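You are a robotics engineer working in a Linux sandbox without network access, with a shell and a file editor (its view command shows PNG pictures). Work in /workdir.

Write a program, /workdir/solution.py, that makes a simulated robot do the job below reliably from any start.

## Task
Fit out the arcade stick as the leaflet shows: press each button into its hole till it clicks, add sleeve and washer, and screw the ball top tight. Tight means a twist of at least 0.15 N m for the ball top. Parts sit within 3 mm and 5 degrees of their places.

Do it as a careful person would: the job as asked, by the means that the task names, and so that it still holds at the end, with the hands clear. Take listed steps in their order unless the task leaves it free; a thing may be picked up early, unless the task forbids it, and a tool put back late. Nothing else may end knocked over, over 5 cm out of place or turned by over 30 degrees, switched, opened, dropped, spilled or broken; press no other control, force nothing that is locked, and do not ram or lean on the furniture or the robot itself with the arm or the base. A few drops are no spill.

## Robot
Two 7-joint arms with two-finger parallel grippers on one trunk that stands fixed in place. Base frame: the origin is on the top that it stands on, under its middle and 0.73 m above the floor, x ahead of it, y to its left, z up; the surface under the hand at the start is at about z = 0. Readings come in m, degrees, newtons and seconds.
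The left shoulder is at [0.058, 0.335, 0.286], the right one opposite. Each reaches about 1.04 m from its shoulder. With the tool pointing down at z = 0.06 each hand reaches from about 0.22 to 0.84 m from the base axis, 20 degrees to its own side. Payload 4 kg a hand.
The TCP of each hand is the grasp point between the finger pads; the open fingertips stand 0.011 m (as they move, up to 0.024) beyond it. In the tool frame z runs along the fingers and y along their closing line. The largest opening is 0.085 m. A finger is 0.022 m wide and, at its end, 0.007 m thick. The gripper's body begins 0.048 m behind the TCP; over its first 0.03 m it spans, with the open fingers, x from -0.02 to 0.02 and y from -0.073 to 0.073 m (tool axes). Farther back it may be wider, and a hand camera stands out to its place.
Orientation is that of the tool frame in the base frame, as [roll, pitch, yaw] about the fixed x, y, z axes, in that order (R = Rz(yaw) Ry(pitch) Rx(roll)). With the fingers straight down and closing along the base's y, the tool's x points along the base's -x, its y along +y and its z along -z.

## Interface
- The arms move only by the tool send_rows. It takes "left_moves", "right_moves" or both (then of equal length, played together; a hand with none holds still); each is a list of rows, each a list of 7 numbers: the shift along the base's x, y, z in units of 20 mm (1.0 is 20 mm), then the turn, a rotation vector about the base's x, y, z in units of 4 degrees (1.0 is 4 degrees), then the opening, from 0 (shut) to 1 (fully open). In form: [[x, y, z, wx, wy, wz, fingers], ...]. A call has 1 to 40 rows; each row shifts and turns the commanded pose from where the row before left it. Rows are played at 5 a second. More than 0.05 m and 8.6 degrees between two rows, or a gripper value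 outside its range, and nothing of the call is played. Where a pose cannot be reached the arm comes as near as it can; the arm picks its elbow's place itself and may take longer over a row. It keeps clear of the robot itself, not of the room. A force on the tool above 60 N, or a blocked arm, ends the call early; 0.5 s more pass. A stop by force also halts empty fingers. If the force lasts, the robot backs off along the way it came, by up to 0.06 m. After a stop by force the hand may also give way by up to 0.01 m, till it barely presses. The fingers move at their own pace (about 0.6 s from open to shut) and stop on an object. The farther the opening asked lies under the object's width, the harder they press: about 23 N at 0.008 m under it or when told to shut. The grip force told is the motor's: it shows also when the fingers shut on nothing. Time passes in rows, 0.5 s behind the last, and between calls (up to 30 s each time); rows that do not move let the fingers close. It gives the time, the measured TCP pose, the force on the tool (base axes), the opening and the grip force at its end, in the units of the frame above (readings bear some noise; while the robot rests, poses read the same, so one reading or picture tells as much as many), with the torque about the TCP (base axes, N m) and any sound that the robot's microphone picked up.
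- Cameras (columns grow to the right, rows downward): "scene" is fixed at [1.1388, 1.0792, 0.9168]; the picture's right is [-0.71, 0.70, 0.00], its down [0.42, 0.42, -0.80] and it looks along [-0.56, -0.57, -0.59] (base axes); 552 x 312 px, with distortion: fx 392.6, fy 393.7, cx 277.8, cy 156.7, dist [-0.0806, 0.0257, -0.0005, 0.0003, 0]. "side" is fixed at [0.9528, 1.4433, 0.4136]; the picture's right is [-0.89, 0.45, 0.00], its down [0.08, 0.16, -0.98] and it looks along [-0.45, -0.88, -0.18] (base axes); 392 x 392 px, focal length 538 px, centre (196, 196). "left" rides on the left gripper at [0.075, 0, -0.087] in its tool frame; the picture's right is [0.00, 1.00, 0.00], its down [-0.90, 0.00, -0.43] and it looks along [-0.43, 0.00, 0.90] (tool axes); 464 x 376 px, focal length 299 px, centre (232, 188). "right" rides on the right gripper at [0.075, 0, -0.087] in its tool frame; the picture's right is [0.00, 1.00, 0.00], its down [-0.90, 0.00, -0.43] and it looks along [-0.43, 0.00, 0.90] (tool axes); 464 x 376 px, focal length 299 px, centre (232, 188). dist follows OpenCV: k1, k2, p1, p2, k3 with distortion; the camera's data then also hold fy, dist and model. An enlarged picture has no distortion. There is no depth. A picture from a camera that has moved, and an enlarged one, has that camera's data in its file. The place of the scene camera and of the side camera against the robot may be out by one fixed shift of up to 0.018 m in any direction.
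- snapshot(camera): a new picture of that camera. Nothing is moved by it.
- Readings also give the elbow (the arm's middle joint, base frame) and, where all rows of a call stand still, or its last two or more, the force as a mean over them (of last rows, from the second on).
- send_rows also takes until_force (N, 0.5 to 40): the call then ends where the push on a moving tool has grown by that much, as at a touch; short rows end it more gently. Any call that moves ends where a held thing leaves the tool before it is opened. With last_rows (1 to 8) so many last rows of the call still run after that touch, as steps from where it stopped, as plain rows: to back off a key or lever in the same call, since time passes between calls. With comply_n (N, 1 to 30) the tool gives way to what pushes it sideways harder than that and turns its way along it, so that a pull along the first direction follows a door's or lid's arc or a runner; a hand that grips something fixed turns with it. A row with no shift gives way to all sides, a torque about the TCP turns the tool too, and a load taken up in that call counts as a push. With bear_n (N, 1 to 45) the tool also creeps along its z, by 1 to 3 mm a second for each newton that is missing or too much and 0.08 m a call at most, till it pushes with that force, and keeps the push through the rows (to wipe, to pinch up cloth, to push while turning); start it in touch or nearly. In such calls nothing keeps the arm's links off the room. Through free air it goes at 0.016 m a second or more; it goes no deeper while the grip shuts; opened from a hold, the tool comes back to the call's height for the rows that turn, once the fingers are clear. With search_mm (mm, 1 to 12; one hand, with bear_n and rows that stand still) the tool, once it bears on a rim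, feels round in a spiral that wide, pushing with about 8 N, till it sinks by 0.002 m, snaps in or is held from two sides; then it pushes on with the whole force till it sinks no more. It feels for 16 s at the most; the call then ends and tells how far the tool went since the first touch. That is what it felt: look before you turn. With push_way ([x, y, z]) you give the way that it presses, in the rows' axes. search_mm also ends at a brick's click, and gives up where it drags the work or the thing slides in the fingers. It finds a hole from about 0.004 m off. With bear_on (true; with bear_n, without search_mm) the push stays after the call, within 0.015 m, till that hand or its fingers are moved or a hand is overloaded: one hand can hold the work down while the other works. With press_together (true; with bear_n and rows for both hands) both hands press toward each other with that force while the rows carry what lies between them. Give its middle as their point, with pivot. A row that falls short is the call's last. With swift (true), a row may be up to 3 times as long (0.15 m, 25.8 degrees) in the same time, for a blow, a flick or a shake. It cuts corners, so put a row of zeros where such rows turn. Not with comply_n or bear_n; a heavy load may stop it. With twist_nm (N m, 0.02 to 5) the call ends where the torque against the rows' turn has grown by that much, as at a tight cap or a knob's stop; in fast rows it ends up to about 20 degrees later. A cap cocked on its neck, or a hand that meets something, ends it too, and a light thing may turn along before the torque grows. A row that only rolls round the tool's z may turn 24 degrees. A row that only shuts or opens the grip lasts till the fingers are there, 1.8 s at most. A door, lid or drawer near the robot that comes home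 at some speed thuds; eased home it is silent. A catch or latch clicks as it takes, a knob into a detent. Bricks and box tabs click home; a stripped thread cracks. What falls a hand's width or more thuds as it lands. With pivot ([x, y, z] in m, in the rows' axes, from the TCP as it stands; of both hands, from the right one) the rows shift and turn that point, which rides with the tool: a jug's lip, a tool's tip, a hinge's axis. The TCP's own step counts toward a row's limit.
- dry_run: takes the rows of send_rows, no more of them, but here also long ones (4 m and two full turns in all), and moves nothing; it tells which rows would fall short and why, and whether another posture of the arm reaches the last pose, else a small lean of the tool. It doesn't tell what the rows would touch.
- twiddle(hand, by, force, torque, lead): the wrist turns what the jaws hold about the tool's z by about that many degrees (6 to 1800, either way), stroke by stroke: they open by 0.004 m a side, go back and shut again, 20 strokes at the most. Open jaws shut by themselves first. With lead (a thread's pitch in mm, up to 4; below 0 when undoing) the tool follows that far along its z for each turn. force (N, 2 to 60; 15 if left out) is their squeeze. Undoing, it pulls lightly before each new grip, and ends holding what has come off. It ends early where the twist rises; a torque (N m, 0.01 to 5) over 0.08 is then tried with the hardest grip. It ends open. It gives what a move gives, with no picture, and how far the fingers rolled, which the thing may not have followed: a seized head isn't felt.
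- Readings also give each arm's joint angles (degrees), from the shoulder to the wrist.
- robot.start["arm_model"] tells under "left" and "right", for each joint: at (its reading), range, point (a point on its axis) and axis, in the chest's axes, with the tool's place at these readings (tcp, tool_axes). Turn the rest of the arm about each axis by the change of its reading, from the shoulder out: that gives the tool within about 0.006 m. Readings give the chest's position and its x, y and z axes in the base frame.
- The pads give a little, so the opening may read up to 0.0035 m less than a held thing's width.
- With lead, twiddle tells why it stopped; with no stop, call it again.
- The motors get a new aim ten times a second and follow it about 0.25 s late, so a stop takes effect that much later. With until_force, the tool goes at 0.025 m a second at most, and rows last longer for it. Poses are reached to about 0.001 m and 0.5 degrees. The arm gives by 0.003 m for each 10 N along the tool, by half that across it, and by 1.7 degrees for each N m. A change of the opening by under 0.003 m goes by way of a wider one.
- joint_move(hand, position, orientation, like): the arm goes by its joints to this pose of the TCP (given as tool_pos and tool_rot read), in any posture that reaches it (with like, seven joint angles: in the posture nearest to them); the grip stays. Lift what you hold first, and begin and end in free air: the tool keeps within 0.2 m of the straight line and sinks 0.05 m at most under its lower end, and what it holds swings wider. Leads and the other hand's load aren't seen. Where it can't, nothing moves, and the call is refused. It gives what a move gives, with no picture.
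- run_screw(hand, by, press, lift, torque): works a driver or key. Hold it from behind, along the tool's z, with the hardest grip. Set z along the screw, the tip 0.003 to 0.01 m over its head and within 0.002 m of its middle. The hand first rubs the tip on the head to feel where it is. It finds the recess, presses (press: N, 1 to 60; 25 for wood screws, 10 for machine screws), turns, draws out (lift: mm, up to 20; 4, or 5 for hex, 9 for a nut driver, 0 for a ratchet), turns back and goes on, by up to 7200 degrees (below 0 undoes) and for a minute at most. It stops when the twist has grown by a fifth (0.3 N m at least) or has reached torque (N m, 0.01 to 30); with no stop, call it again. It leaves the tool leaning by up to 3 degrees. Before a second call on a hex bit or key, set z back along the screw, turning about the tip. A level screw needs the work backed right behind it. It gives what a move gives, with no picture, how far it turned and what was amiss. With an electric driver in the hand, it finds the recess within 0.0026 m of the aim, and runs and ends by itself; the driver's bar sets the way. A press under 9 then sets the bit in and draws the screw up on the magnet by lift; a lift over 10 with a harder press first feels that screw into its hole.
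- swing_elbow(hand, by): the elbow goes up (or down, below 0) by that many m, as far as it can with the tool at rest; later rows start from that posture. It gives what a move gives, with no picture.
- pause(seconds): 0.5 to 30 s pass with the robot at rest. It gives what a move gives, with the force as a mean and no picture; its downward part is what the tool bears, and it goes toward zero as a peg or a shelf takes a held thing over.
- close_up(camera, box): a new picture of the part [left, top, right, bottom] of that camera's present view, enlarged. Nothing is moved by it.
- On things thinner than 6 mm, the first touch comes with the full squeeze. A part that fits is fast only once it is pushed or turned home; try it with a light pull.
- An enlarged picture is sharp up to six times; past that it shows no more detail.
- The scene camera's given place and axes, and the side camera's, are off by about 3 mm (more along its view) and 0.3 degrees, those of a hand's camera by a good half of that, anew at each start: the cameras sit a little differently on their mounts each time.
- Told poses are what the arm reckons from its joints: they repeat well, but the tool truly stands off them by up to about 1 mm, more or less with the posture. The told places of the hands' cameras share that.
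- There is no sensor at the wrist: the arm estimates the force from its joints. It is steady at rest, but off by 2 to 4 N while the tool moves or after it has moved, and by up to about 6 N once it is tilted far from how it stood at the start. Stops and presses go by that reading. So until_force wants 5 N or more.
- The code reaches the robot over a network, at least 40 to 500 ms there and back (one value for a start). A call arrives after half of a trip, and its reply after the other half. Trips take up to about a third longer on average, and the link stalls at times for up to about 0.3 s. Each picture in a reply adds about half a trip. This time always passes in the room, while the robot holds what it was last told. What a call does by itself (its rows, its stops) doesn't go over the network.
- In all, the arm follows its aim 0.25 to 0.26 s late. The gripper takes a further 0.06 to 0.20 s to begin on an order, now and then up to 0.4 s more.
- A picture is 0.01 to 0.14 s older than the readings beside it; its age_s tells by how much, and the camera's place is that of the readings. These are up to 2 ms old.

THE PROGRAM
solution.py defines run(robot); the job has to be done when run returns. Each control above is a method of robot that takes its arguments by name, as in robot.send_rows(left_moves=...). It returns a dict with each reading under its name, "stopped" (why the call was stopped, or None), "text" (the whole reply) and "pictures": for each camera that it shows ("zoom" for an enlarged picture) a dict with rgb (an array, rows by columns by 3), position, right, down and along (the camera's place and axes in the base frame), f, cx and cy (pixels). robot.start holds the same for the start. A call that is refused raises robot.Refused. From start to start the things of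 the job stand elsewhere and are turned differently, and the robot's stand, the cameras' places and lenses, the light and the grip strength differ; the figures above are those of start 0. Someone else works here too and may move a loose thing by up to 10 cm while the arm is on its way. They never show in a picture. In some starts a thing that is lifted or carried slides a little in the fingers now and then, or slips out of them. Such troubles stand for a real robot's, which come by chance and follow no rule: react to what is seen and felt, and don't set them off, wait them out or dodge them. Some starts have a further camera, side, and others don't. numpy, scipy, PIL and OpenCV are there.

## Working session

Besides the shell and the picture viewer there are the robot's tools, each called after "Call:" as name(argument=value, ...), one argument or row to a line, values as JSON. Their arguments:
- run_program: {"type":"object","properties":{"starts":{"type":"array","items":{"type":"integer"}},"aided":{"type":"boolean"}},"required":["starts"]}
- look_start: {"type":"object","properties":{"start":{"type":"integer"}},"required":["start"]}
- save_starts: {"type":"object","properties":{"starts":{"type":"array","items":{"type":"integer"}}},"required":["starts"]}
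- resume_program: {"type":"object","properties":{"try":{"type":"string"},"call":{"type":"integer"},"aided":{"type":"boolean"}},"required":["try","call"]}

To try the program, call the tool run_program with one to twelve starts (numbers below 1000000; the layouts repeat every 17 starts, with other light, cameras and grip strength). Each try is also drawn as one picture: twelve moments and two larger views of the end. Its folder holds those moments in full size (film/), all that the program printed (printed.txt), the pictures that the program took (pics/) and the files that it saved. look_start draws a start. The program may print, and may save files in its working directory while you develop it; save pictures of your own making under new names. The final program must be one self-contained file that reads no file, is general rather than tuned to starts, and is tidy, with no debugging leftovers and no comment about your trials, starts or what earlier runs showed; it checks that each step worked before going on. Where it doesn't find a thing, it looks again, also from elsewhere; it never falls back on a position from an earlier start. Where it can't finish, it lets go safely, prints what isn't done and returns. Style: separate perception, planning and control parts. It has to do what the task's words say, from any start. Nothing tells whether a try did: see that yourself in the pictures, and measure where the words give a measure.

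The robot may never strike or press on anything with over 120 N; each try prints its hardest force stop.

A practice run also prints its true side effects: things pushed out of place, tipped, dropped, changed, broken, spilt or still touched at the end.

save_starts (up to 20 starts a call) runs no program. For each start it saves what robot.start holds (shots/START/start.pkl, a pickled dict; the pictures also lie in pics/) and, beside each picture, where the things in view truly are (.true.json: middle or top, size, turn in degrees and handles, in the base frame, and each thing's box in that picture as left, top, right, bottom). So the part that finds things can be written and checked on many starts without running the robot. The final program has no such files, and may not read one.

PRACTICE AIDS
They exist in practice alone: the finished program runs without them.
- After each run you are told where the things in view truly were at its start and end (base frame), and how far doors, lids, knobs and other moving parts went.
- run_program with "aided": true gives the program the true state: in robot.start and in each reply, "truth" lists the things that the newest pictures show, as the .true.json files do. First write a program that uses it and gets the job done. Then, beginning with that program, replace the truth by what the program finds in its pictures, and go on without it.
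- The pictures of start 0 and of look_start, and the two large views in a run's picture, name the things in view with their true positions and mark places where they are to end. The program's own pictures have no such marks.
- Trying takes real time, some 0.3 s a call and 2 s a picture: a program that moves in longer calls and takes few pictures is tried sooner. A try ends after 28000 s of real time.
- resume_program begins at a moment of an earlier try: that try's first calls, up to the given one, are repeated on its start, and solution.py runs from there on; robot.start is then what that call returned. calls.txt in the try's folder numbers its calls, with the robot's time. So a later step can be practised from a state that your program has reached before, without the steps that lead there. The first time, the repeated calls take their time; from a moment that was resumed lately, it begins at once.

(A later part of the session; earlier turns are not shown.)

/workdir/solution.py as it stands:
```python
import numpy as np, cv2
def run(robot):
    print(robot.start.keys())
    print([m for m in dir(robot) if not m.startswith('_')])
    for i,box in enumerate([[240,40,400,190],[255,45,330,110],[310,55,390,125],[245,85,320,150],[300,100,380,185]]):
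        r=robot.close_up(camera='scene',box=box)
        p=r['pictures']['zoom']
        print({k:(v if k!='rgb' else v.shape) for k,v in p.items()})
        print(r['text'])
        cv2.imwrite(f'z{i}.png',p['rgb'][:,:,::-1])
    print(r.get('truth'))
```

```bash
cd /workdir; ls -R runs | head -50; head -c 2500 runs/002_start7/printed.txt; cat runs/002_start7/calls.txt
```

```text
runs:
002_start7

runs/002_start7:
calls.txt
film
film.png
pics
printed.txt
solution.py
z0.png
z1.png
z2.png
z3.png
z4.png

runs/002_start7/film:
00_0s.png
01_0s.png
02_0s.png
03_0s.png
04_0s.png
05_0s.png
06_2s.png
07_2s.png
08_2s.png
09_2s.png
10_2s.png
11_2s.png

runs/002_start7/pics:
000_left.json
000_left.png
000_right.json
000_right.png
000_scene.json
000_scene.png
000_side.json
000_side.png
001_zoom.json
001_zoom.png
002_zoom.json
002_zoom.png
003_zoom.json
003_zoom.png
004_zoom.json
004_zoom.png
005_zoom.json
005_zoom.png
dict_keys(['stopped', 'text', 't', 'left_tool_pos', 'left_tool_rot', 'left_ft_force', 'left_wrist_torque', 'left_finger_gap', 'left_gripper_force', 'left_joint angles', 'left_elbow', 'right_tool_pos', 'right_tool_rot', 'right_ft_force', 'right_wrist_torque', 'right_finger_gap', 'right_gripper_force', 'right_joint angles', 'right_elbow', 'chest position', 'chest axes', 'truth', 'pictures', 'arm_model'])
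['Refused', 'start']
{'position': array([-0.3471,  0.2045,  0.7688]), 'right': array([-0.0776, -0.997 ,  0.    ]), 'down': array([-0.6439,  0.0501, -0.7635]), 'along': array([ 0.7612, -0.0593, -0.6458]), 'f': 776.7, 'cx': 186.8, 'cy': 244.9, 'age_s': 0.031, 'rgb': (315, 552, 3)}
2.07 times; it has an f, cx and cy of its own
{'position': array([-0.3471,  0.2045,  0.7688]), 'right': array([-0.0776, -0.997 ,  0.    ]), 'down': array([-0.6439,  0.0501, -0.7635]), 'along': array([ 0.7612, -0.0593, -0.6458]), 'f': 1795.9, 'cx': 204.7, 'cy': 538.1, 'age_s': 0.047, 'rgb': (315, 552, 3)}
4.79 times; it has an f, cx and cy of its own
{'position': array([-0.3471,  0.2045,  0.7688]), 'right': array([-0.0776, -0.997 ,  0.    ]), 'down': array([-0.6439,  0.0501, -0.7635]), 'along': array([ 0.7612, -0.0593, -0.6458]), 'f': 1659.9, 'cx': -47.1, 'cy': 454.7, 'age_s': 0.049, 'rgb': (315, 552, 3)}
4.43 times; it has an f, cx and cy of its own
{'position': array([-0.3471,  0.2045,  0.7688]), 'right': array([-0.0776, -0.997 ,  0.    ]), 'down': array([-0.6439,  0.0501, -0.7635]), 'along': array([ 0.7612, -0.0593, -0.6458]), 'f': 1810.0, 'cx': 253.2, 'cy': 346.6, 'age_s': 0.022, 'rgb': (315, 552, 3)}
4.83 times; it has an f, cx and cy of its own
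{'position': array([-0.3471,  0.2045,  0.7688]), 'right': array([-0.0776, -0.997 ,  0.    ]), 'down': array([-0.6439,  0.0501, -0.7635]), 'along': array([ 0.7612, -0.0593, -0.6458]), 'f': 1379.7, 'cx': 45.5, 'cy': 209.8, 'age_s': 0.028, 'rgb': (315, 552, 3)}
3.68 times; it has an f, cx and cy of its own
[{'name': 'arcade stick case', 'centre': [0.561, 0.286, 0.05], 'size': [0.29, 0.196, 0.087], 'yaw': -145.0, 'tilt': 0, 'foot_top_z': [0.006, 0.093]}, {'name': 'shaft sleeve', 'centre': [0.414, 0.031, 0.022], 'size': [0.013, 0.013, 0.032], 'yaw': 44.0, 'tilt': 0, 'foot_top_z': [0.006, 0.038]}, {'name': 'dust washer', 'centre': [0.422, 0.076, 0.016], 'size': [0.036, 0.036, 0.002], 'yaw': -135.0, 'tilt': 0, 'foot_top_z': [0.015, 0.017]}, {'name': 'small start button', 'centre': [0.332, 0.095, 0.022], 'size': [0.027, 0.027, 0.032], 'yaw': 161.1 0.3 s close_up
2 0.6 s close_up
3 1.0 s close_up
4 1.3 s close_up
5 1.7 s close_up
```

View /workdir/runs/002_start7/z0.png

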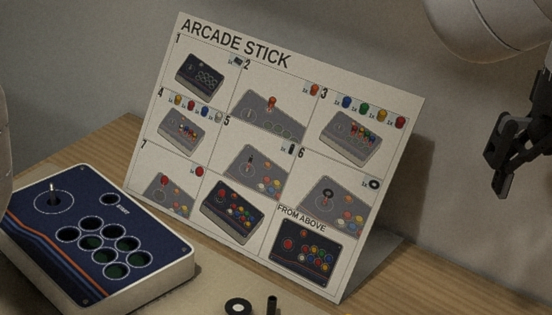

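View /workdir/runs/002_start7/film.png

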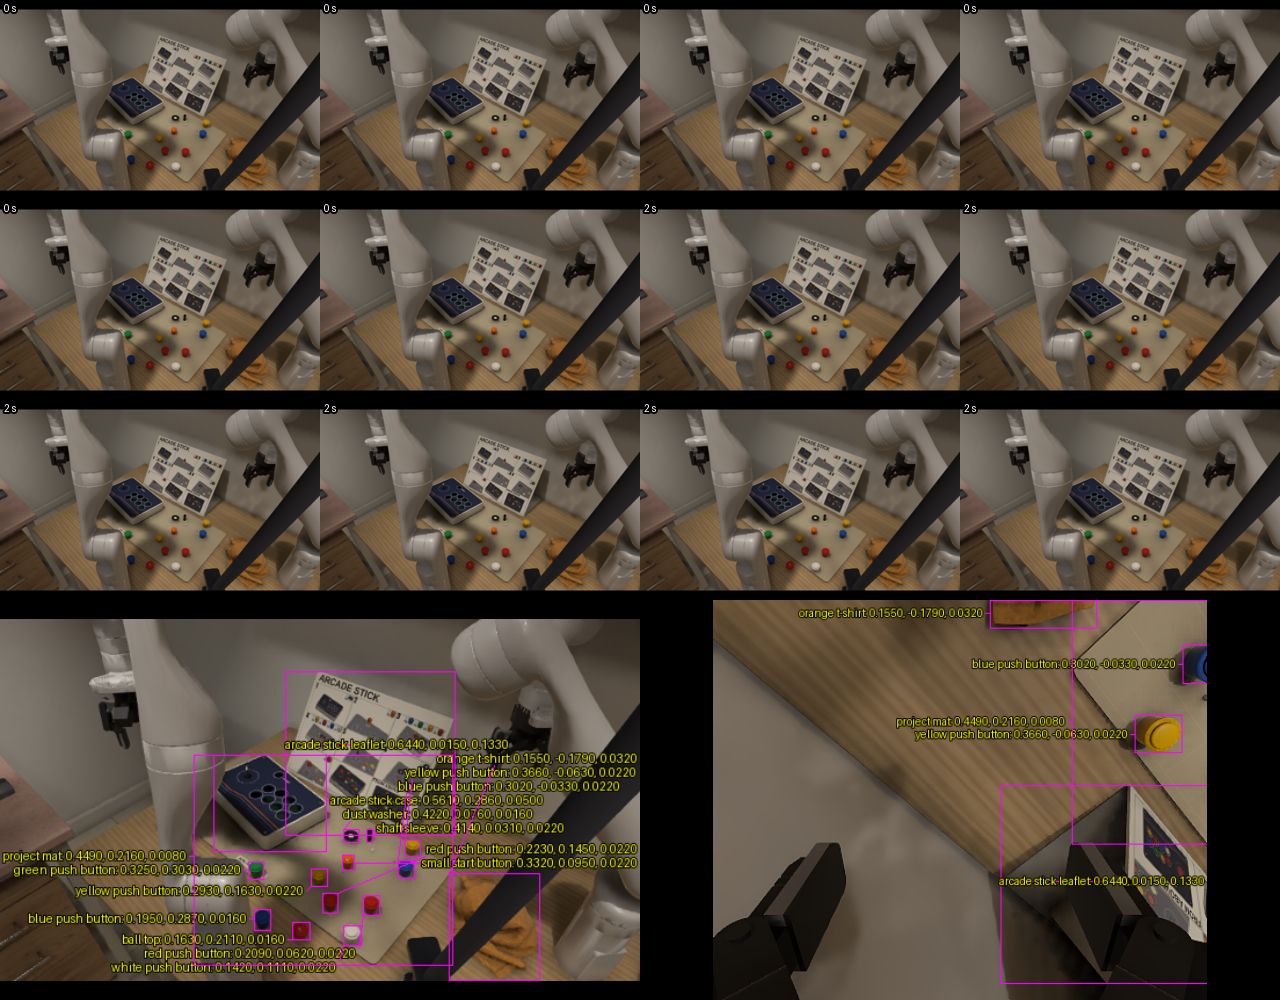

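```bash
cd /workdir; python3 -c "
import cv2,numpy as np
ims=[cv2.imread(f'runs/002_start7/z{i}.png') for i in range(1,5)]
a=np.vstack([np.hstack(ims[:2]),np.hstack(ims[2:])])
cv2.imwrite('tmp/a.png',cv2.resize(a,None,fx=1.6,fy=1.6,interpolation=cv2.INTER_CUBIC))
"
```

```text
(no output)
```

View /workdir/tmp/a.png

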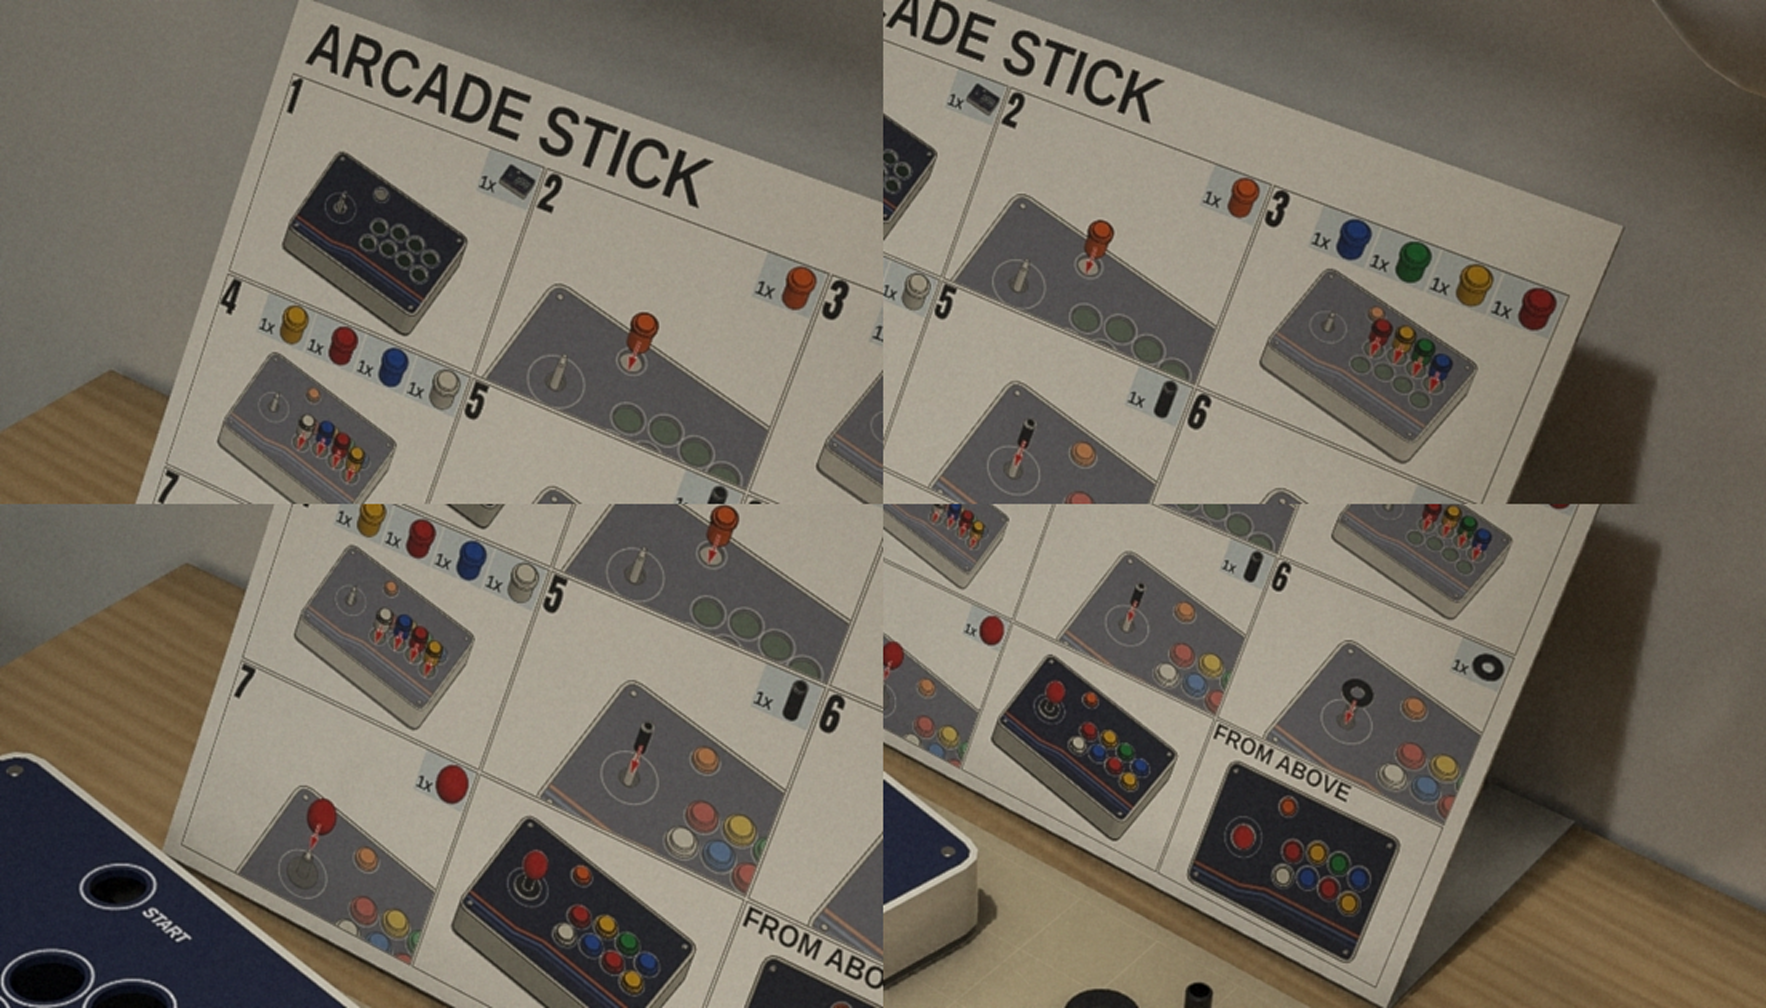

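```bash
cd /workdir; mkdir -p dev; cat > dev/base0.py <<'EOF'
import numpy as np, cv2, time
from scipy.spatial.transform import Rotation as Rot
def Rof(rpy): return Rot.from_euler('xyz',rpy,degrees=True).as_matrix()
def down(yaw,pitch=0.0):
    "yaw: direction the camera looks (tool -x); pitch>0: fingers point forward"
    return Rot.from_euler('z',yaw,degrees=True).as_matrix()@Rot.from_euler('y',-pitch,degrees=True).as_matrix()@np.diag([-1.,1,-1])
class A:
    def __init__(s,robot):
        s.r=robot; s.last=robot.start; s.g={'left':1.0,'right':1.0}; s.n=0
    def pose(s,h): return np.array(s.last[h+'_tool_pos']),Rof(s.last[h+'_tool_rot'])
    def rows(s,h,p,R,g,step=0.04,rs=8,nmin=1):
        p0,R0=s.pose(h)
        d=np.array(p)-p0; w=np.degrees(Rot.from_matrix(R@R0.T).as_rotvec())
        n=int(max(nmin,np.ceil(np.linalg.norm(d)/step),np.ceil(np.linalg.norm(w)/rs)))
        return [list(d/n/0.02)+list(w/n/4)+[g]]*n
    def go(s,h,p=None,R=None,g=None,step=0.04,rs=8,extra=0,**kw):
        p0,R0=s.pose(h)
        p=p0 if p is None else p; R=R0 if R is None else R
        if g is not None: s.g[h]=g
        rows=s.rows(h,p,R,s.g[h],step,rs)+[[0]*6+[s.g[h]]]*extra
        t=time.time()
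        s.last=s.r.send_rows(**{h+'_moves':[[float(x) for x in r] for r in rows]},**kw)
        s.show(h,f'go {np.round(p,4)} n={len(rows)} wall={time.time()-t:.2f}')
        return s.last
    def show(s,h,m=''):
        L=s.last
        print(m,'| t',L['t'],'pos',L[h+'_tool_pos'],L[h+'_tool_rot'],'F',L[h+'_ft_force'],'T',L[h+'_wrist_torque'],'gap',L[h+'_finger_gap'],L[h+'_gripper_force'],'q',L[h+'_joint angles'],'stop',L['stopped'],list(L.get('pictures',{})), '|', L['text'].split('t: ')[0][:300].replace('\n',' '), '|', L['text'].split('chest axes')[-1][56:].replace('\n',' '))
    def snap(s,c):
        t=time.time(); r=s.r.snapshot(camera=c); print('snap',c,round(time.time()-t,2)); return r['pictures'][c]
    def zoom(s,c,P,half):
        "close up around world point"
        cam=s.cam(c); d=np.array(P)-cam['position']; z=d@cam['along']
        u=cam['cx']+cam['f']*(d@cam['right'])/z; v=cam['cy']+cam['f']*(d@cam['down'])/z
        W,H=cam['cx']*2,cam['cy']*2
        hw=half; hh=half*H/W
        u=np.clip(u,hw,W-hw); v=np.clip(v,hh,H-hh)
        t=time.time(); r=s.r.close_up(camera=c,box=[float(u-hw),float(v-hh),float(u+hw),float(v+hh)]); print('zoom',c,round(time.time()-t,2),r['text']); return r['pictures']['zoom']
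    def cam(s,h):
        p,R=s.pose(h)
        return dict(position=p+R@[0.075,0,-0.087],right=R@[0,1,0],down=R@[-0.902,0,-0.4316],along=R@[-0.4316,0,0.902],f=299.4,cx=232,cy=188)
def thing(robot,name,k=0):
    return [t for t in robot.start['truth'] if t['name']==name][k]
EOF
cat > dev/e1.py <<'EOF'
def run(robot):
    a=A(robot)
    c=np.array(thing(robot,'arcade stick case')['centre'])
    r=a.go('left',[c[0]-0.05,c[1]+0.05,0.30],down(0,-15))
    print(r['text']); print(r.keys())
    r=a.go('left',[c[0],c[1],0.22],down(0,-25.6))
    a.snap('left')
    a.zoom('left',c,116)
    a.go('left',[0.36,0.10,0.22],down(-20,0))
    a.snap('left')
    a.go('left',[0.34,0.08,0.10],down(-20,20))
    a.snap('left')
    a.zoom('left',thing(robot,'dust washer')['centre'],60)
    a.zoom('left',thing(robot,'shaft sleeve')['centre'],60)
    a.zoom('left',thing(robot,'small start button')['centre'],60)
    for nm,k in [('white push button',0),('ball top',0),('red push button',1),('dust washer',0),('shaft sleeve',0),('small start button',0)]:
        P=np.array(thing(robot,nm,k)['centre'])
        cam=robot.start['pictures']['side']; d=P-cam['position']; z=d@cam['along']
        u=cam['cx']+cam['f']*(d@cam['right'])/z; v=cam['cy']+cam['f']*(d@cam['down'])/z
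        try: robot.close_up(camera='side',box=[u-30,v-30,u+30,v+30])
        except robot.Refused as e: print(e)
    r=robot.dry_run(left_moves=[[-10,10,0,0,0,0,1]])
    print(r)
EOF
cat dev/base0.py dev/e1.py > solution.py
```

```text
(no output)
```

Call:
run_program(
  starts=[7],
  aided=true,
)

```text
start 7: the program ran to its end; ended at 14 s after 18 calls; force stops 0; side effects: none; picture: runs/003_start7/film.png
truly, at the start (base frame, m): arcade stick case middle [0.561, 0.286, 0.05], turned -145.0 degrees; shaft sleeve middle [0.414, 0.031, 0.022], turned 44.0 degrees; dust washer middle [0.422, 0.076, 0.016], turned -135.0 degrees; small start button middle [0.332, 0.095, 0.022], turned 161.0 degrees; red push button middle [0.209, 0.062, 0.022], turned 73.0 degrees; yellow push button middle [0.293, 0.163, 0.022], turned -141.0 degrees; green push button middle [0.325, 0.303, 0.022], turned 16.0 degrees; blue push button middle [0.195, 0.287, 0.016], turned -82.0 degrees; white push button middle [0.142, 0.111, 0.022], turned 114.0 degrees; blue push button middle [0.302, -0.033, 0.022], turned 46.0 degrees; red push button middle [0.223, 0.145, 0.022], turned 98.0 degrees; yellow push button middle [0.366, -0.063, 0.022], turned 38.0 degrees; ball top middle [0.163, 0.211, 0.016], turned 57.0 degrees; orange t-shirt middle [0.155, -0.179, 0.032], its own corners (two of the hem, then the upper outer ends) [[0.102, -0.238, 0.001], [0.147, -0.181, 0.001], [0.259, -0.213, 0.001], [0.062, -0.163, 0.001]], the middle of its top edge [0.23, -0.135, 0.005], 20% lying open; project mat middle [0.449, 0.216, 0.008], turned -135.0 degrees; arcade stick leaflet middle [0.644, 0.015, 0.133], turned -135.0 degrees
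truly, at the end (base frame, m): arcade stick case middle [0.561, 0.286, 0.05], turned -145.0 degrees; shaft sleeve middle [0.414, 0.031, 0.022], turned 44.0 degrees; dust washer middle [0.422, 0.076, 0.016], turned -135.0 degrees; small start button middle [0.332, 0.095, 0.022], turned 161.0 degrees; red push button middle [0.209, 0.062, 0.022], turned 73.0 degrees; yellow push button middle [0.293, 0.163, 0.022], turned -141.0 degrees; green push button middle [0.325, 0.303, 0.022], turned 16.0 degrees; blue push button middle [0.195, 0.287, 0.016], turned -82.0 degrees; white push button middle [0.142, 0.111, 0.022], turned 114.0 degrees; blue push button middle [0.302, -0.033, 0.022], turned 46.0 degrees; red push button middle [0.223, 0.145, 0.022], turned 98.0 degrees; yellow push button middle [0.366, -0.063, 0.022], turned 38.0 degrees; ball top middle [0.163, 0.211, 0.016], turned 57.0 degrees; project mat middle [0.449, 0.216, 0.008], turned -135.0 degrees; arcade stick leaflet middle [0.644, 0.015, 0.133], turned -135.0 degrees; orange t-shirt middle [0.155, -0.179, 0.032], its own corners (two of the hem, then the upper outer ends) [[0.102, -0.238, 0.001], [0.147, -0.181, 0.001], [0.259, -0.213, 0.001], [0.062, -0.163, 0.001]], the middle of its top edge [0.23, -0.135, 0.005], 20% lying open
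96, 0.087], 'yaw': -145.0, 'tilt': 0, 'foot_top_z': [0.006, 0.093]}, {'name': 'shaft sleeve', 'centre': [0.414, 0.031, 0.022], 'size': [0.013, 0.013, 0.032], 'yaw': 44.0, 'tilt': 0, 'foot_top_z': [0.006, 0.038]}, {'name': 'dust washer', 'centre': [0.422, 0.076, 0.016], 'size': [0.036, 0.036, 0.002], 'yaw': -135.0, 'tilt': 0, 'foot_top_z': [0.015, 0.017]}, {'name': 'small start button', 'centre': [0.332, 0.095, 0.022], 'size': [0.027, 0.027, 0.032], 'yaw': 161.0, 'tilt': 0, 'foot_top_z': [0.006, 0.038]}, {'name': 'red push button', 'centre': [0.209, 0.062, 0.022], 'size': [0.033, 0.033, 0.032], 'yaw': 73.0, 'tilt': 0, 'foot_top_z': [0.006, 0.038]}, {'name': 'yellow push button', 'centre': [0.293, 0.163, 0.022], 'size': [0.033, 0.033, 0.032], 'yaw': -141.0, 'tilt': 0, 'foot_top_z': [0.006, 0.038]}, {'name': 'green push button', 'centre': [0.325, 0.303, 0.022], 'size': [0.033, 0.033, 0.032], 'yaw': 16.0, 'tilt': 0, 'foot_top_z': [0.006, 0.038]}, {'name': 'blue push button', 'centre': [0.195, 0.287, 0.016], 'size': [0.033, 0.033, 0.032], 'yaw': -82.0, 'tilt': 0, 'foot_top_z': [0.0, 0.032]}, {'name': 'white push button', 'centre': [0.142, 0.111, 0.022], 'size': [0.033, 0.033, 0.032], 'yaw': 114.0, 'tilt': 0, 'foot_top_z': [0.006, 0.038]}, {'name': 'blue push button', 'centre': [0.302, -0.033, 0.022], 'size': [0.033, 0.033, 0.032], 'yaw': 46.0, 'tilt': 0, 'foot_top_z': [0.006, 0.038]}, {'name': 'red push button', 'centre': [0.223, 0.145, 0.022], 'size': [0.033, 0.033, 0.032], 'yaw': 98.0, 'tilt': 0, 'foot_top_z': [0.006, 0.038]}, {'name': 'yellow push button', 'centre': [0.366, -0.063, 0.022], 'size': [0.033, 0.033, 0.032], 'yaw': 38.0, 'tilt': 0, 'foot_top_z': [0.006, 0.038]}, {'name': 'ball top', 'centre': [0.163, 0.211, 0.016], 'size': [0.033, 0.033, 0.033], 'yaw': 57.0, 'tilt':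 93, 'foot_top_z': [-0.004, 0.036]}, {'name': 'project mat', 'centre': [0.449, 0.216, 0.008], 'size': [0.72, 0.32, 0.015], 'yaw': -135.0, 'tilt': 0, 'foot_top_z': [0.0, 0.015]}, {'name': 'arcade stick leaflet', 'centre': [0.644, 0.015, 0.133], 'size': [0.42, 0.193, 0.265], 'yaw': -135.0, 'tilt': 0, 'foot_top_z': [0.0, 0.265]}, {'name': 'orange t-shirt', 'centre': [0.155, -0.179, 0.032], 'corners': [[0.256, -0.14, 0.002], [0.034, -0.158, 0.004], [0.047, -0.214, 0.004], [0.271, -0.228, 0.008]], 'top_z': 0.111, 'own_corners': [[0.102, -0.238, 0.001], [0.147, -0.181, 0.001], [0.259, -0.213, 0.001], [0.062, -0.163, 0.001]], 'lies_open': 0.2, 'neck': [0.23, -0.135, 0.005]}], 'pictures': {}}
```

```bash
cd /workdir; d=$(ls -d runs/* | tail -1); echo $d; cut -c1-700 $d/printed.txt; ls $d/pics
```

```text
runs/003_start7
go [0.511 0.336 0.3  ] n=5 wall=2.30 | t 2.5 pos [0.511, 0.3364, 0.3009] [-179.9, -14.8, 179.9] F [-0.3, 1.0, 0.5] T [-0.17, 0.02, -0.06] gap 0.0853 0.1 q [18.7, 33.9, 37.1, 67.8, -15.9, 98.7, -164.4] stop None [] |  | 
t: 2.5
left_tool_pos: [0.511, 0.3364, 0.3009]
left_tool_rot: [-179.9, -14.8, 179.9]
left_ft_force: [-0.3, 1.0, 0.5]
left_wrist_torque: [-0.17, 0.02, -0.06]
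left_finger_gap: 0.0853
left_gripper_force: 0.1
left_joint angles: [18.7, 33.9, 37.1, 67.8, -15.9, 98.7, -164.4]
left_elbow: [0.287, 0.2601, 0.6329]
right_tool_pos: [0.3641, -0.2575, 0.2441]
right_tool_rot: [180.0, 0.1, -179.9]
right_ft_force: [0.1, -0.4, 0.3]
right_wrist_torque: [0.03, 0.05, 0.08]
right_finger_gap: 0.0853
right_gripper_force: 0.1
right_joint angles: [-106.7, -44.0, -72.8, 112.3, -41.8, 85.2, -135.7]
right_elbow: [0.136, -0.0429, 0.5841]
left joints allow a turn about the tool's z of: [360.0, -40.0]
chest position: [0.0001, 0.0002, 0.2858]
chest axes: [[1.0, 0.0, 0.0], [0.0, 1.0, 0.0], [0.0, 0.0, 1.0]]
dict_keys(['stopped', 'text', 't', 'left_tool_pos', 'left_tool_rot', 'left_ft_force', 'left_wrist_torque', 'left_finger_gap', 'left_gripper_force', 'left_joint angles', 'left_elbow', 'right_tool_pos', 'right_tool_rot', 'right_ft_force', 'right_wrist_torque', 'right_finger_gap', 'right_gripper_force', 'right_joint angles', 'right_elbow', "left joints allow a turn about the tool's z of", 'chest position', 'chest axes', 'truth', 'pictures'])
go [0.561 0.286 0.22 ] n=3 wall=2.07 | t 4.8 pos [0.5618, 0.2857, 0.2194] [179.9, -25.7, 180.0] F [-0.5, 0.7, 0.7] T [-0.05, -0.1, 0.02] gap 0.0853 0.0 q [16.1, 53.0, 33.6, 49.3, -22.2, 109.0, -170.6] stop None [] |  | 
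snap left 1.09
zoom left 1.09 2.00 times; it has an f, cx and cy of its own
go [0.36 0.1  0.22] n=7 wall=1.85 | t 7.8 pos [0.3592, 0.1004, 0.2201] [-179.8, -0.1, 160.2] F [-0.5, 0.5, 0.5] T [-0.16, -0.05, -0.17] gap 0.0853 0.0 q [80.1, 20.6, 57.1, 107.6, -19.7, 62.4, -175.5] stop None [] |  | 
snap left 0.88
go [0.34 0.08 0.1 ] n=4 wall=1.43 | t 9.9 pos [0.3411, 0.0802, 0.1001] [179.7, 20.1, 160.0] F [0.1, -0.2, -0.5] T [0.04, 0.09, -0.2] gap 0.0853 0.0 q [86.1, 26.5, 47.8, 135.9, -58.5, 12.7, -148.5] stop None [] |  | 
snap left 0.86
zoom left 0.96 3.86 times; it has an f, cx and cy of its own
zoom left 0.72 3.86 times; it has an f, cx and cy of its own
zoom left 0.69 3.86 times; it has an f, cx and cy of its own
{'stopped': None, 'text': 'left hand would fall short: row 1 (row 1: joint 4, 7 at its end (1 is at the shoulder); short by 0.225 m and 0.0 degrees; no clear posture reaches the last pose from here)', 'left hand would fall short': 'row 1 (row 1: joint 4, 7 at its end (1 is at the shoulder); short by 0.225 m and 0.0 degrees; no clear posture reaches the last pose from here)', 'truth': [{'name': 'arcade stick case', 'centre': [0.561, 0.286, 0.05], 'size': [0.29, 0.196, 0.087], 'yaw': -145.0, 'tilt': 0, 'foot_top_z': [0.006, 0.093]}, {'name': 'shaft sleeve', 'centre': [0.414, 0.031, 0.022], 'size': [0.013, 0.013, 0.032], 'yaw': 44.0, 'tilt': 0, 'foot_top_z': [0.006, 0.038]}, {'name': 'dust wash
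000_left.json
000_left.png
000_right.json
000_right.png
000_scene.json
000_scene.png
000_side.json
000_side.png
003_left.json
003_left.png
005_zoom.json
005_zoom.png
007_left.json
007_left.png
009_left.json
009_left.png
011_zoom.json
011_zoom.png
012_zoom.json
012_zoom.png
013_zoom.json
013_zoom.png
014_zoom.json
014_zoom.png
015_zoom.json
015_zoom.png
016_zoom.json
016_zoom.png
017_zoom.json
017_zoom.png
018_zoom.json
018_zoom.png
019_zoom.json
019_zoom.png
```

```bash
cd /workdir; cat > dev/mont.py <<'EOF'
import sys,cv2,numpy as np
def mont(files,cols,scale,out='/workdir/tmp/a.png',label=True):
    ims=[cv2.imread(f) if isinstance(f,str) else f for f in files]
    H=max(i.shape[0] for i in ims); W=max(i.shape[1] for i in ims)
    t=[]
    for f,i in zip(files,ims):
        c=np.zeros((H,W,3),np.uint8); c[:i.shape[0],:i.shape[1]]=i
        c=cv2.resize(c,None,fx=scale,fy=scale,interpolation=cv2.INTER_CUBIC if scale>1 else cv2.INTER_AREA)
        if label and isinstance(f,str): cv2.putText(c,f.split('/')[-1][:-4],(3,14),0,0.45,(0,255,255),1)
        t.append(c)
    while len(t)%cols: t.append(np.zeros_like(t[0]))
    cv2.imwrite(out,np.vstack([np.hstack(t[r:r+cols]) for r in range(0,len(t),cols)]))
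if __name__=='__main__':
    mont(sys.argv[4:],int(sys.argv[2]),float(sys.argv[3]),'/workdir/tmp/'+sys.argv[1]+'.png')
EOF
p=runs/003_start7/pics; python3 dev/mont.py a 2 1.6 $p/003_left.png $p/005_zoom.png $p/007_left.png $p/009_left.png; python3 dev/mont.py b 3 1.0 $p/01[1-9]_zoom.png; cat runs/003_start7/calls.txt
```

```text
1 2.5 s send_rows
2 4.8 s send_rows
3 5.0 s snapshot
4 5.4 s close_up
5 7.8 s send_rows
6 8.1 s snapshot
7 9.9 s send_rows
8 10.2 s snapshot
9 10.5 s close_up
10 10.8 s close_up
11 11.2 s close_up
12 11.5 s close_up
13 11.8 s close_up
14 12.2 s close_up
15 12.6 s close_up
16 12.9 s close_up
17 13.2 s close_up
18 13.6 s dry_run
```

View /workdir/tmp/a.png

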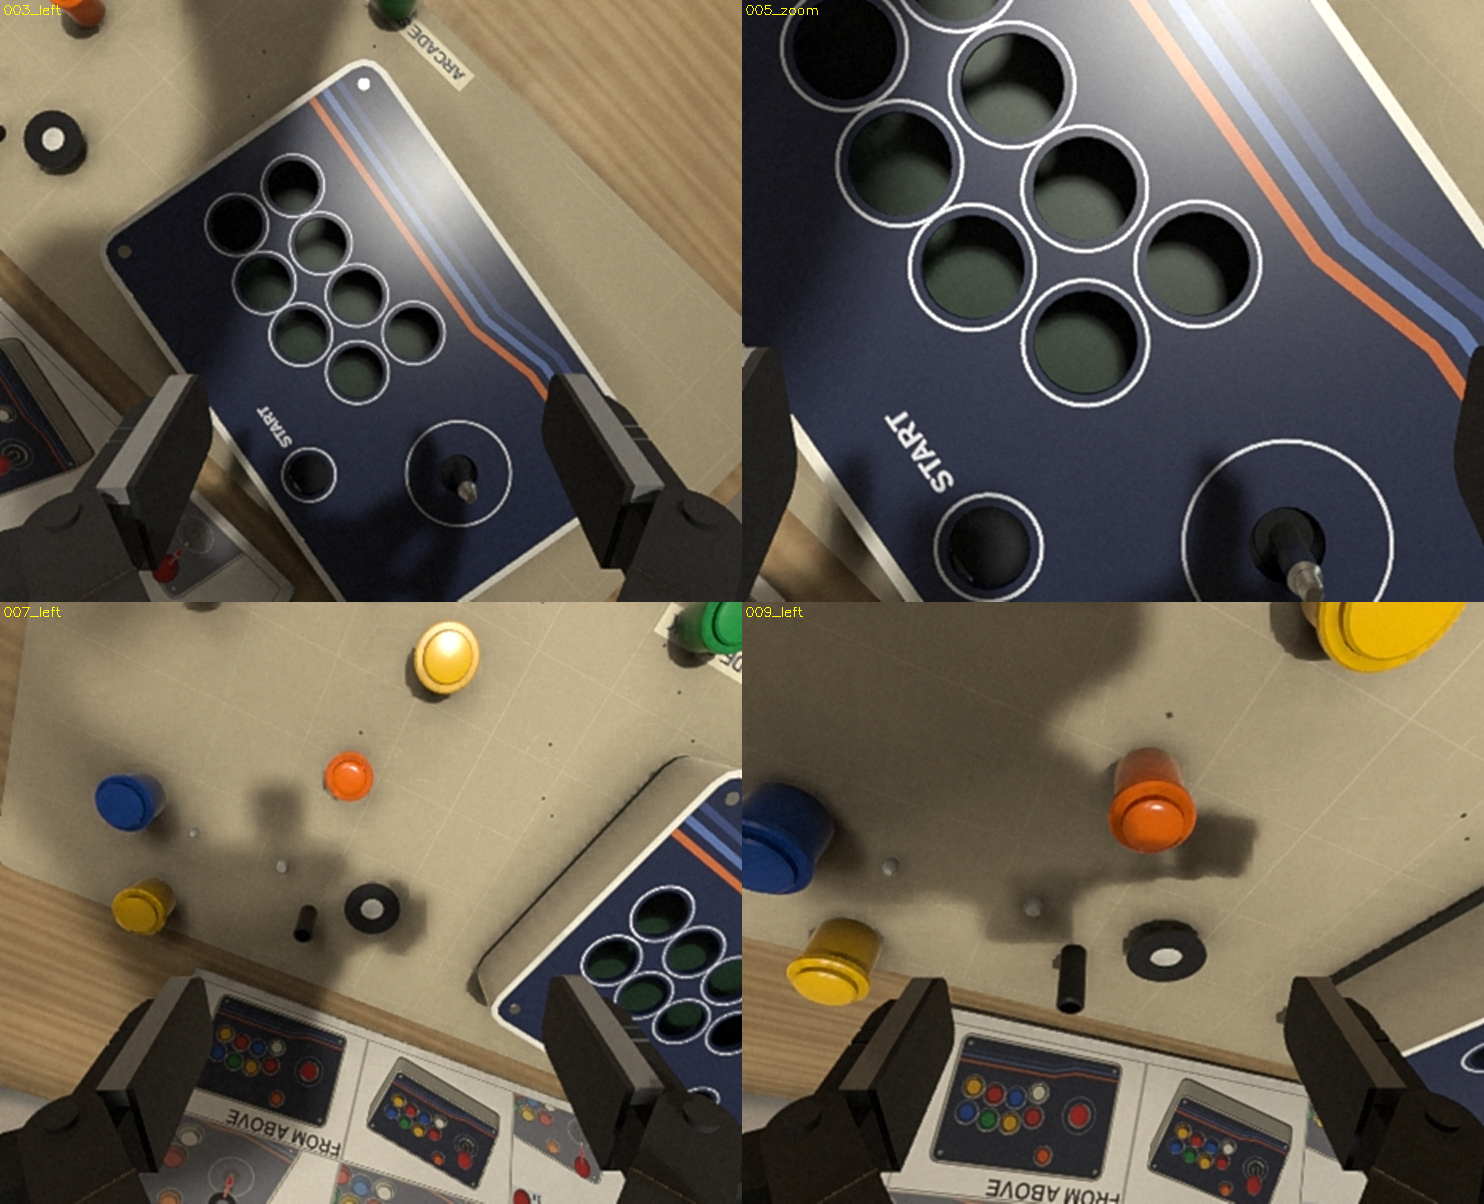

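View /workdir/tmp/b.png

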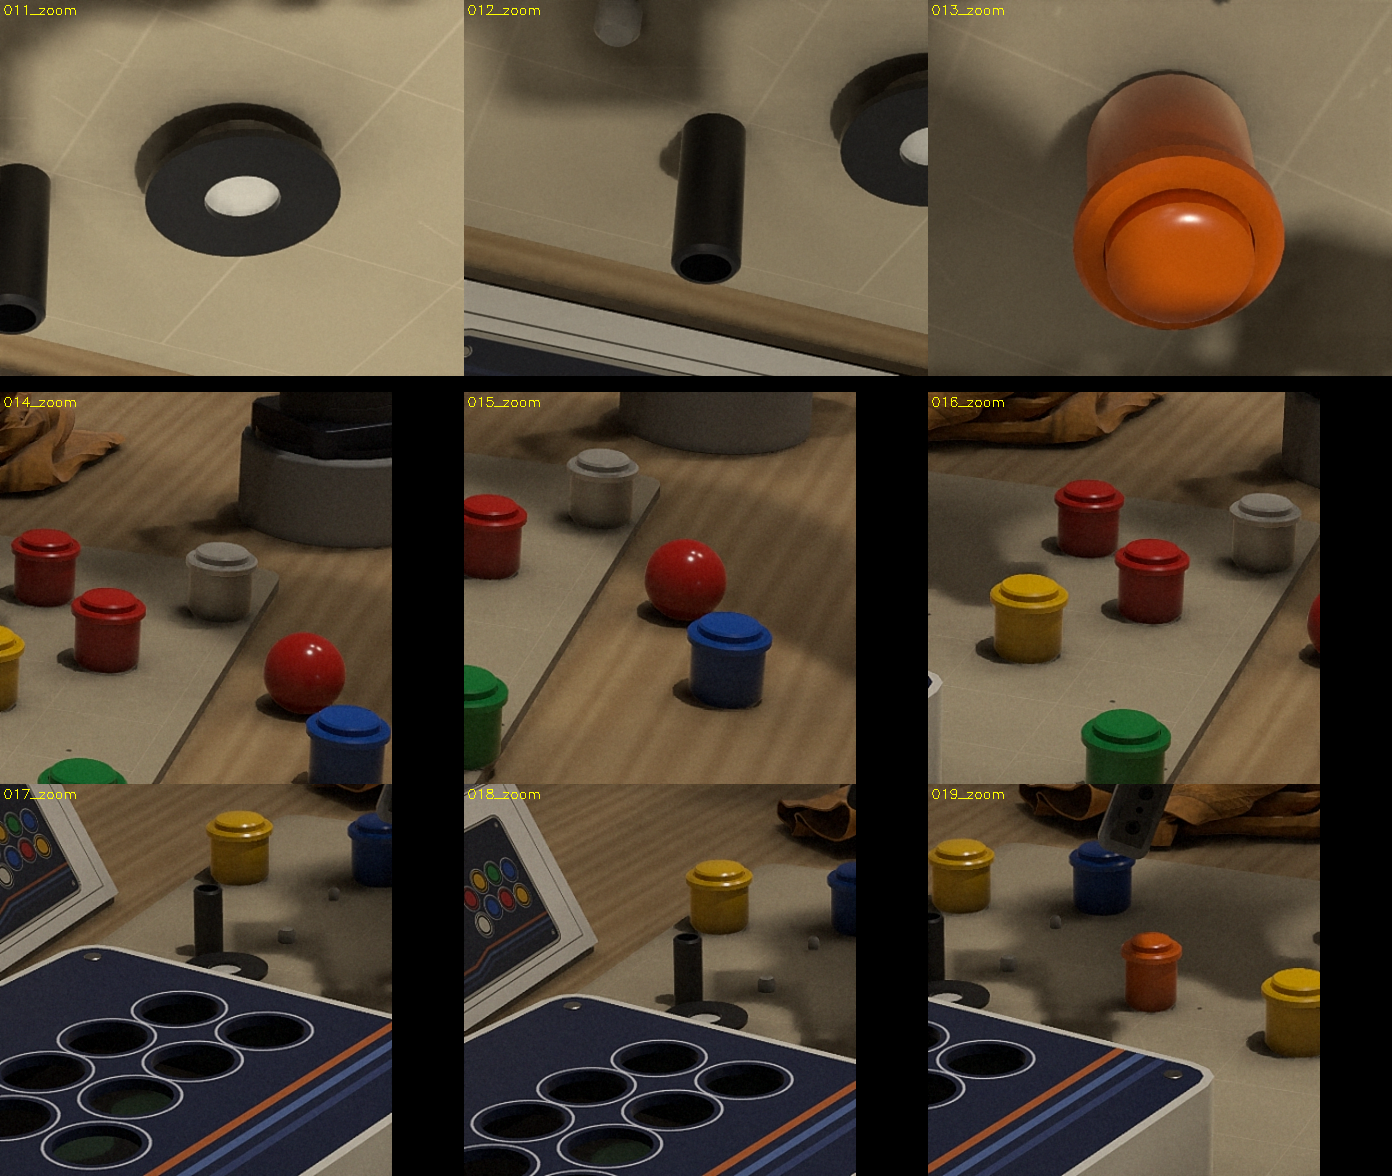

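```bash
cd /workdir; cat > dev/kin0.py <<'EOF'
class Chain:
    def __init__(s,m,chest):
        s.q0=np.radians(m['at']); s.lim=np.radians(m['range'])
        s.pt=np.array(m['point'])+chest; s.ax=np.array(m['axis']); s.ax/=np.linalg.norm(s.ax,axis=1)[:,None]
        s.tcp=np.array(m['tcp'])+chest; s.R0=Rot.from_matrix(np.array(m['tool_axes']).T).as_matrix()
    def fk(s,q):
        R=np.eye(3); t=np.zeros(3); P=[];A=[]
        for i in range(7):
            p=R@s.pt[i]+t; a=R@s.ax[i]; P.append(p);A.append(a)
            Q=Rot.from_rotvec(a*(q[i]-s.q0[i])).as_matrix()
            R=Q@R; t=Q@(t-p)+p
        return R@s.tcp+t,R@s.R0,np.array(P),np.array(A)
    def ik(s,p,R,q,qp=None,it=100):
        q=np.array(q,float)
        for k in range(it):
            a,B,P,A=s.fk(q)
            e=np.r_[p-a,0.3*Rot.from_matrix(R@B.T).as_rotvec()]
            J=np.vstack([np.cross(A,a-P).T,0.3*A.T])
            Ji=J.T@np.linalg.inv(J@J.T+1e-4*np.eye(6))
            dq=Ji@e
            if qp is not None and k<it-10: dq+=0.3*(np.eye(7)-Ji@J)@(np.array([0,0,1,0,0,0,0])*(qp-q))
            q=np.clip(q+dq*min(1,0.4/max(1e-9,np.abs(dq).max())),s.lim[:,0],s.lim[:,1])
        return q,np.linalg.norm(e)
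EOF
cat dev/base0.py dev/kin0.py > tmp/k.py; cat >> tmp/k.py <<'EOF'
import pickle
np.set_printoptions(precision=4,suppress=True,linewidth=150)
for s in [7,0,11]:
  d=pickle.load(open(f'shots/{s}/start.pkl','rb'))
  for h in ['left','right']:
    c=Chain(d['arm_model'][h],np.array(d['chest position']))
    p,R,P,A=c.fk(np.zeros(7)); print(s,h,p,R.ravel()); print(np.c_[P,A])
d=pickle.load(open(f'shots/7/start.pkl','rb'))
c=Chain(d['arm_model']['left'],np.array(d['chest position']))
for q,p in [([18.7, 33.9, 37.1, 67.8, -15.9, 98.7, -164.4],[0.511, 0.3364, 0.3009]),([80.1, 20.6, 57.1, 107.6, -19.7, 62.4, -175.5],[0.3592, 0.1004, 0.2201]),([86.1, 26.5, 47.8, 135.9, -58.5, 12.7, -148.5],[0.3411, 0.0802, 0.1001])]:
    a,R,P,A=c.fk(np.radians(q)); print(a-p,Rot.from_matrix(R).as_euler('xyz',degrees=True))
EOF
python3 tmp/k.py
```

```text
7 left [0.06   0.3289 1.3304] [-1.     -0.     -0.0001  0.     -1.      0.     -0.0001  0.      1.    ]
[[ 0.0601  0.3302  0.1575  0.      0.     -1.    ]
 [ 0.0601  0.3356  0.2858  0.      1.      0.    ]
 [ 0.0601  0.3419  0.4962 -0.      0.      1.    ]
 [ 0.0601  0.3355  0.7066  0.0001  1.     -0.    ]
 [ 0.0601  0.3292  0.915  -0.      0.0001  1.    ]
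 [ 0.0601  0.329   1.0209  0.0001  1.      0.    ]
 [ 0.06    0.3289  1.1884 -0.0001  0.      1.    ]]
7 right [ 0.0601 -0.3285  1.3305] [-1.     -0.0001 -0.      0.0001 -1.     -0.     -0.     -0.      1.    ]
[[ 0.0601 -0.3298  0.1575  0.      0.      1.    ]
 [ 0.0601 -0.3351  0.2858 -0.0001  1.      0.    ]
 [ 0.0601 -0.3415  0.4963  0.0001  0.     -1.    ]
 [ 0.0601 -0.3352  0.7067 -0.0001  1.      0.0001]
 [ 0.0602 -0.3287  0.9151  0.0001  0.0001 -1.    ]
 [ 0.0601 -0.3286  1.021   0.0001  1.      0.    ]
 [ 0.0601 -0.3285  1.1885  0.      0.     -1.    ]]
0 left [0.0598 0.3286 1.3305] [-1.      0.0001 -0.     -0.0001 -1.     -0.     -0.     -0.      1.    ]
[[ 0.0598  0.3301  0.1575  0.      0.     -1.    ]
 [ 0.0598  0.3354  0.2858 -0.0001  1.      0.    ]
 [ 0.0598  0.3419  0.4962 -0.      0.      1.    ]
 [ 0.0597  0.3355  0.7066 -0.      1.      0.    ]
 [ 0.0598  0.3291  0.9151 -0.     -0.      1.    ]
 [ 0.0597  0.3289  1.021  -0.0001  1.      0.    ]
 [ 0.0598  0.3287  1.1884 -0.     -0.      1.    ]]
0 right [ 0.06   -0.3286  1.3305] [-1.      0.      0.     -0.     -1.      0.0001  0.      0.0001  1.    ]
[[ 0.0598 -0.3299  0.1575  0.      0.      1.    ]
 [ 0.0598 -0.3352  0.2858 -0.      1.      0.    ]
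 [ 0.0598 -0.3417  0.4962 -0.0001  0.     -1.    ]
 [ 0.0599 -0.3353  0.7066 -0.0001  1.      0.    ]
 [ 0.0599 -0.3289  0.9151 -0.0001 -0.     -1.    ]
 [ 0.0599 -0.3288  1.021  -0.0001  1.      0.    ]
 [ 0.06   -0.3286  1.1885 -0.0001 -0.     -1.    ]]
11 left [0.0603 0.3287 1.3304] [-1.     -0.0001 -0.      0.0001 -1.     -0.0001 -0.     -0.0001  1.    ]
[[ 0.0602  0.33    0.1575  0.      0.     -1.    ]
 [ 0.0602  0.3353  0.2858  0.0001  1.      0.    ]
 [ 0.0602  0.3418  0.4962  0.      0.      1.    ]
 [ 0.0602  0.3354  0.7066  0.0001  1.      0.    ]
 [ 0.0601  0.329   0.915  -0.     -0.      1.    ]
 [ 0.0602  0.3288  1.0209  0.0001  1.      0.0001]
 [ 0.0602  0.3286  1.1884 -0.     -0.0001  1.    ]]
11 right [ 0.0602 -0.3287  1.3304] [-1.     -0.     -0.0001  0.     -1.      0.     -0.0001  0.      1.    ]
[[ 0.0602 -0.33    0.1575  0.      0.      1.    ]
 [ 0.0602 -0.3353  0.2858 -0.      1.      0.    ]
 [ 0.0602 -0.3418  0.4962 -0.     -0.     -1.    ]
 [ 0.0602 -0.3354  0.7066  0.0001  1.     -0.    ]
 [ 0.0602 -0.329   0.915  -0.     -0.     -1.    ]
 [ 0.0603 -0.3288  1.0209  0.0001  1.     -0.    ]
 [ 0.0603 -0.3286  1.1884  0.0001 -0.     -1.    ]]
[ 0.0003  0.0004 -0.0002] [-179.8807  -14.8452  179.9151]
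[ 0.0001 -0.0001  0.0001] [-179.8104   -0.1092  160.185 ]
[-0.0003 -0.0004 -0.0002] [179.669   20.0785 159.8625]
```

```bash
cd /workdir; cat >> dev/base0.py <<'EOF'
def jmove(a,h,p,R,q3=None,seed=None):
    c=Chain(a.r.start['arm_model'][h],np.array(a.r.start['chest position'])) if not hasattr(a,'ch') else a.ch[h]
    q0=np.radians(a.last[h+'_joint angles'])
    best=None
    for q7 in ([None] if seed is None else [None])+[-120,0,120]:
        q=q0.copy()
        if q7 is not None: q[6]=np.radians(q7)
        q,e=c.ik(np.array(p),R,q,None if q3 is None else np.radians([0,0,q3,0,0,0,0]))
        sc=e*1000+np.abs(q-q0).max()*0.1+5*np.maximum(0,np.abs(q)-(c.lim[:,1]-0.1)).sum()
        if best is None or sc<best[0]: best=(sc,q,e)
    t=time.time()
    try:
        a.last=a.r.joint_move(hand=h,position=[float(x) for x in p],orientation=[float(x) for x in Rot.from_matrix(R).as_euler('xyz',degrees=True)],like=[float(x) for x in np.degrees(best[1])])
        a.show(h,f'jm {np.round(p,4)} like {np.degrees(best[1]).round(1)} e={best[2]:.4f} wall={time.time()-t:.2f}')
    except a.r.Refused as e: print('refused',p,np.degrees(best[1]).round(1),best[2],e)
def zoomf(a,name,P,half):
    cam=a.r.start['pictures'][name]; d=np.array(P)-cam['position']; z=d@cam['along']
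    u=cam['cx']+cam['f']*(d@cam['right'])/z; v=cam['cy']+cam['f']*(d@cam['down'])/z
    H,W=cam['rgb'].shape[:2]; hh=half*H/W
    u=np.clip(u,half,W-half); v=np.clip(v,hh,H-hh)
    return a.r.close_up(camera=name,box=[u-half,v-hh,u+half,v+hh])['pictures']['zoom']
def lookat(P,yaw,pitch,dist):
    "tool pose so that camera axis passes P at dist"
    R=down(yaw,pitch); return np.array(P)-R@np.array([-0.4316,0,0.902])*dist-R@[0.075,0,-0.087],R
EOF
cat > dev/e2.py <<'EOF'
def run(robot):
    a=A(robot)
    c=np.array(thing(robot,'arcade stick case')['centre']); c[2]=0.056
    for yaw,pitch,dist in [(35,-25.6,0.30),(125,-20,0.26),(215,-10,0.26),(35,10,0.24),(90,15,0.24)]:
        p,R=lookat(c,yaw,pitch,dist)
        jmove(a,'left',p,R,0)
        a.snap('left'); a.zoom('left',c,130)
    sh=c+Rot.from_euler('z',-145,degrees=True).apply([-0.08,0.01,0.02])
    a.zoom('left',sh,50)
    # gripper shape
    P=np.array([0.42,0.45,0.2])
    jmove(a,'left',P,down(-27),0)
    zoomf(a,'side',P+[0,0,0.1],80)
    zoomf(a,'side',P+[0,0,0.02],35)
    a.go('left',g=0.4,extra=4); zoomf(a,'side',P+[0,0,0.02],35)
    jmove(a,'left',P,down(63),0)
    zoomf(a,'side',P+[0,0,0.1],80)
    for g in [0.4,0.0,0.15,0.55,1.0]:
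        a.go('left',g=g,extra=4); zoomf(a,'side',P+[0,0,0.02],35); a.snap('left')
    # ball
    jmove(a,'left',[0.4,0.6,0.3],down(63),0)
    B=np.array(thing(robot,'ball top')['centre'])
    a.go('right',[0.33,-0.1,0.3],down(0))
    for yaw,pitch in [(90,20),(140,20),(40,20)]:
        p,R=lookat(B,yaw,pitch,0.2)
        jmove(a,'right',p+[0,0,0.1],R,0)
        a.go('right',p,R)
        a.snap('right'); a.zoom('right',B,45)
        a.go('right',p+[0,0,0.1],R)
EOF
cat dev/base0.py dev/kin0.py dev/e2.py > solution.py
```

```text
(no output)
```

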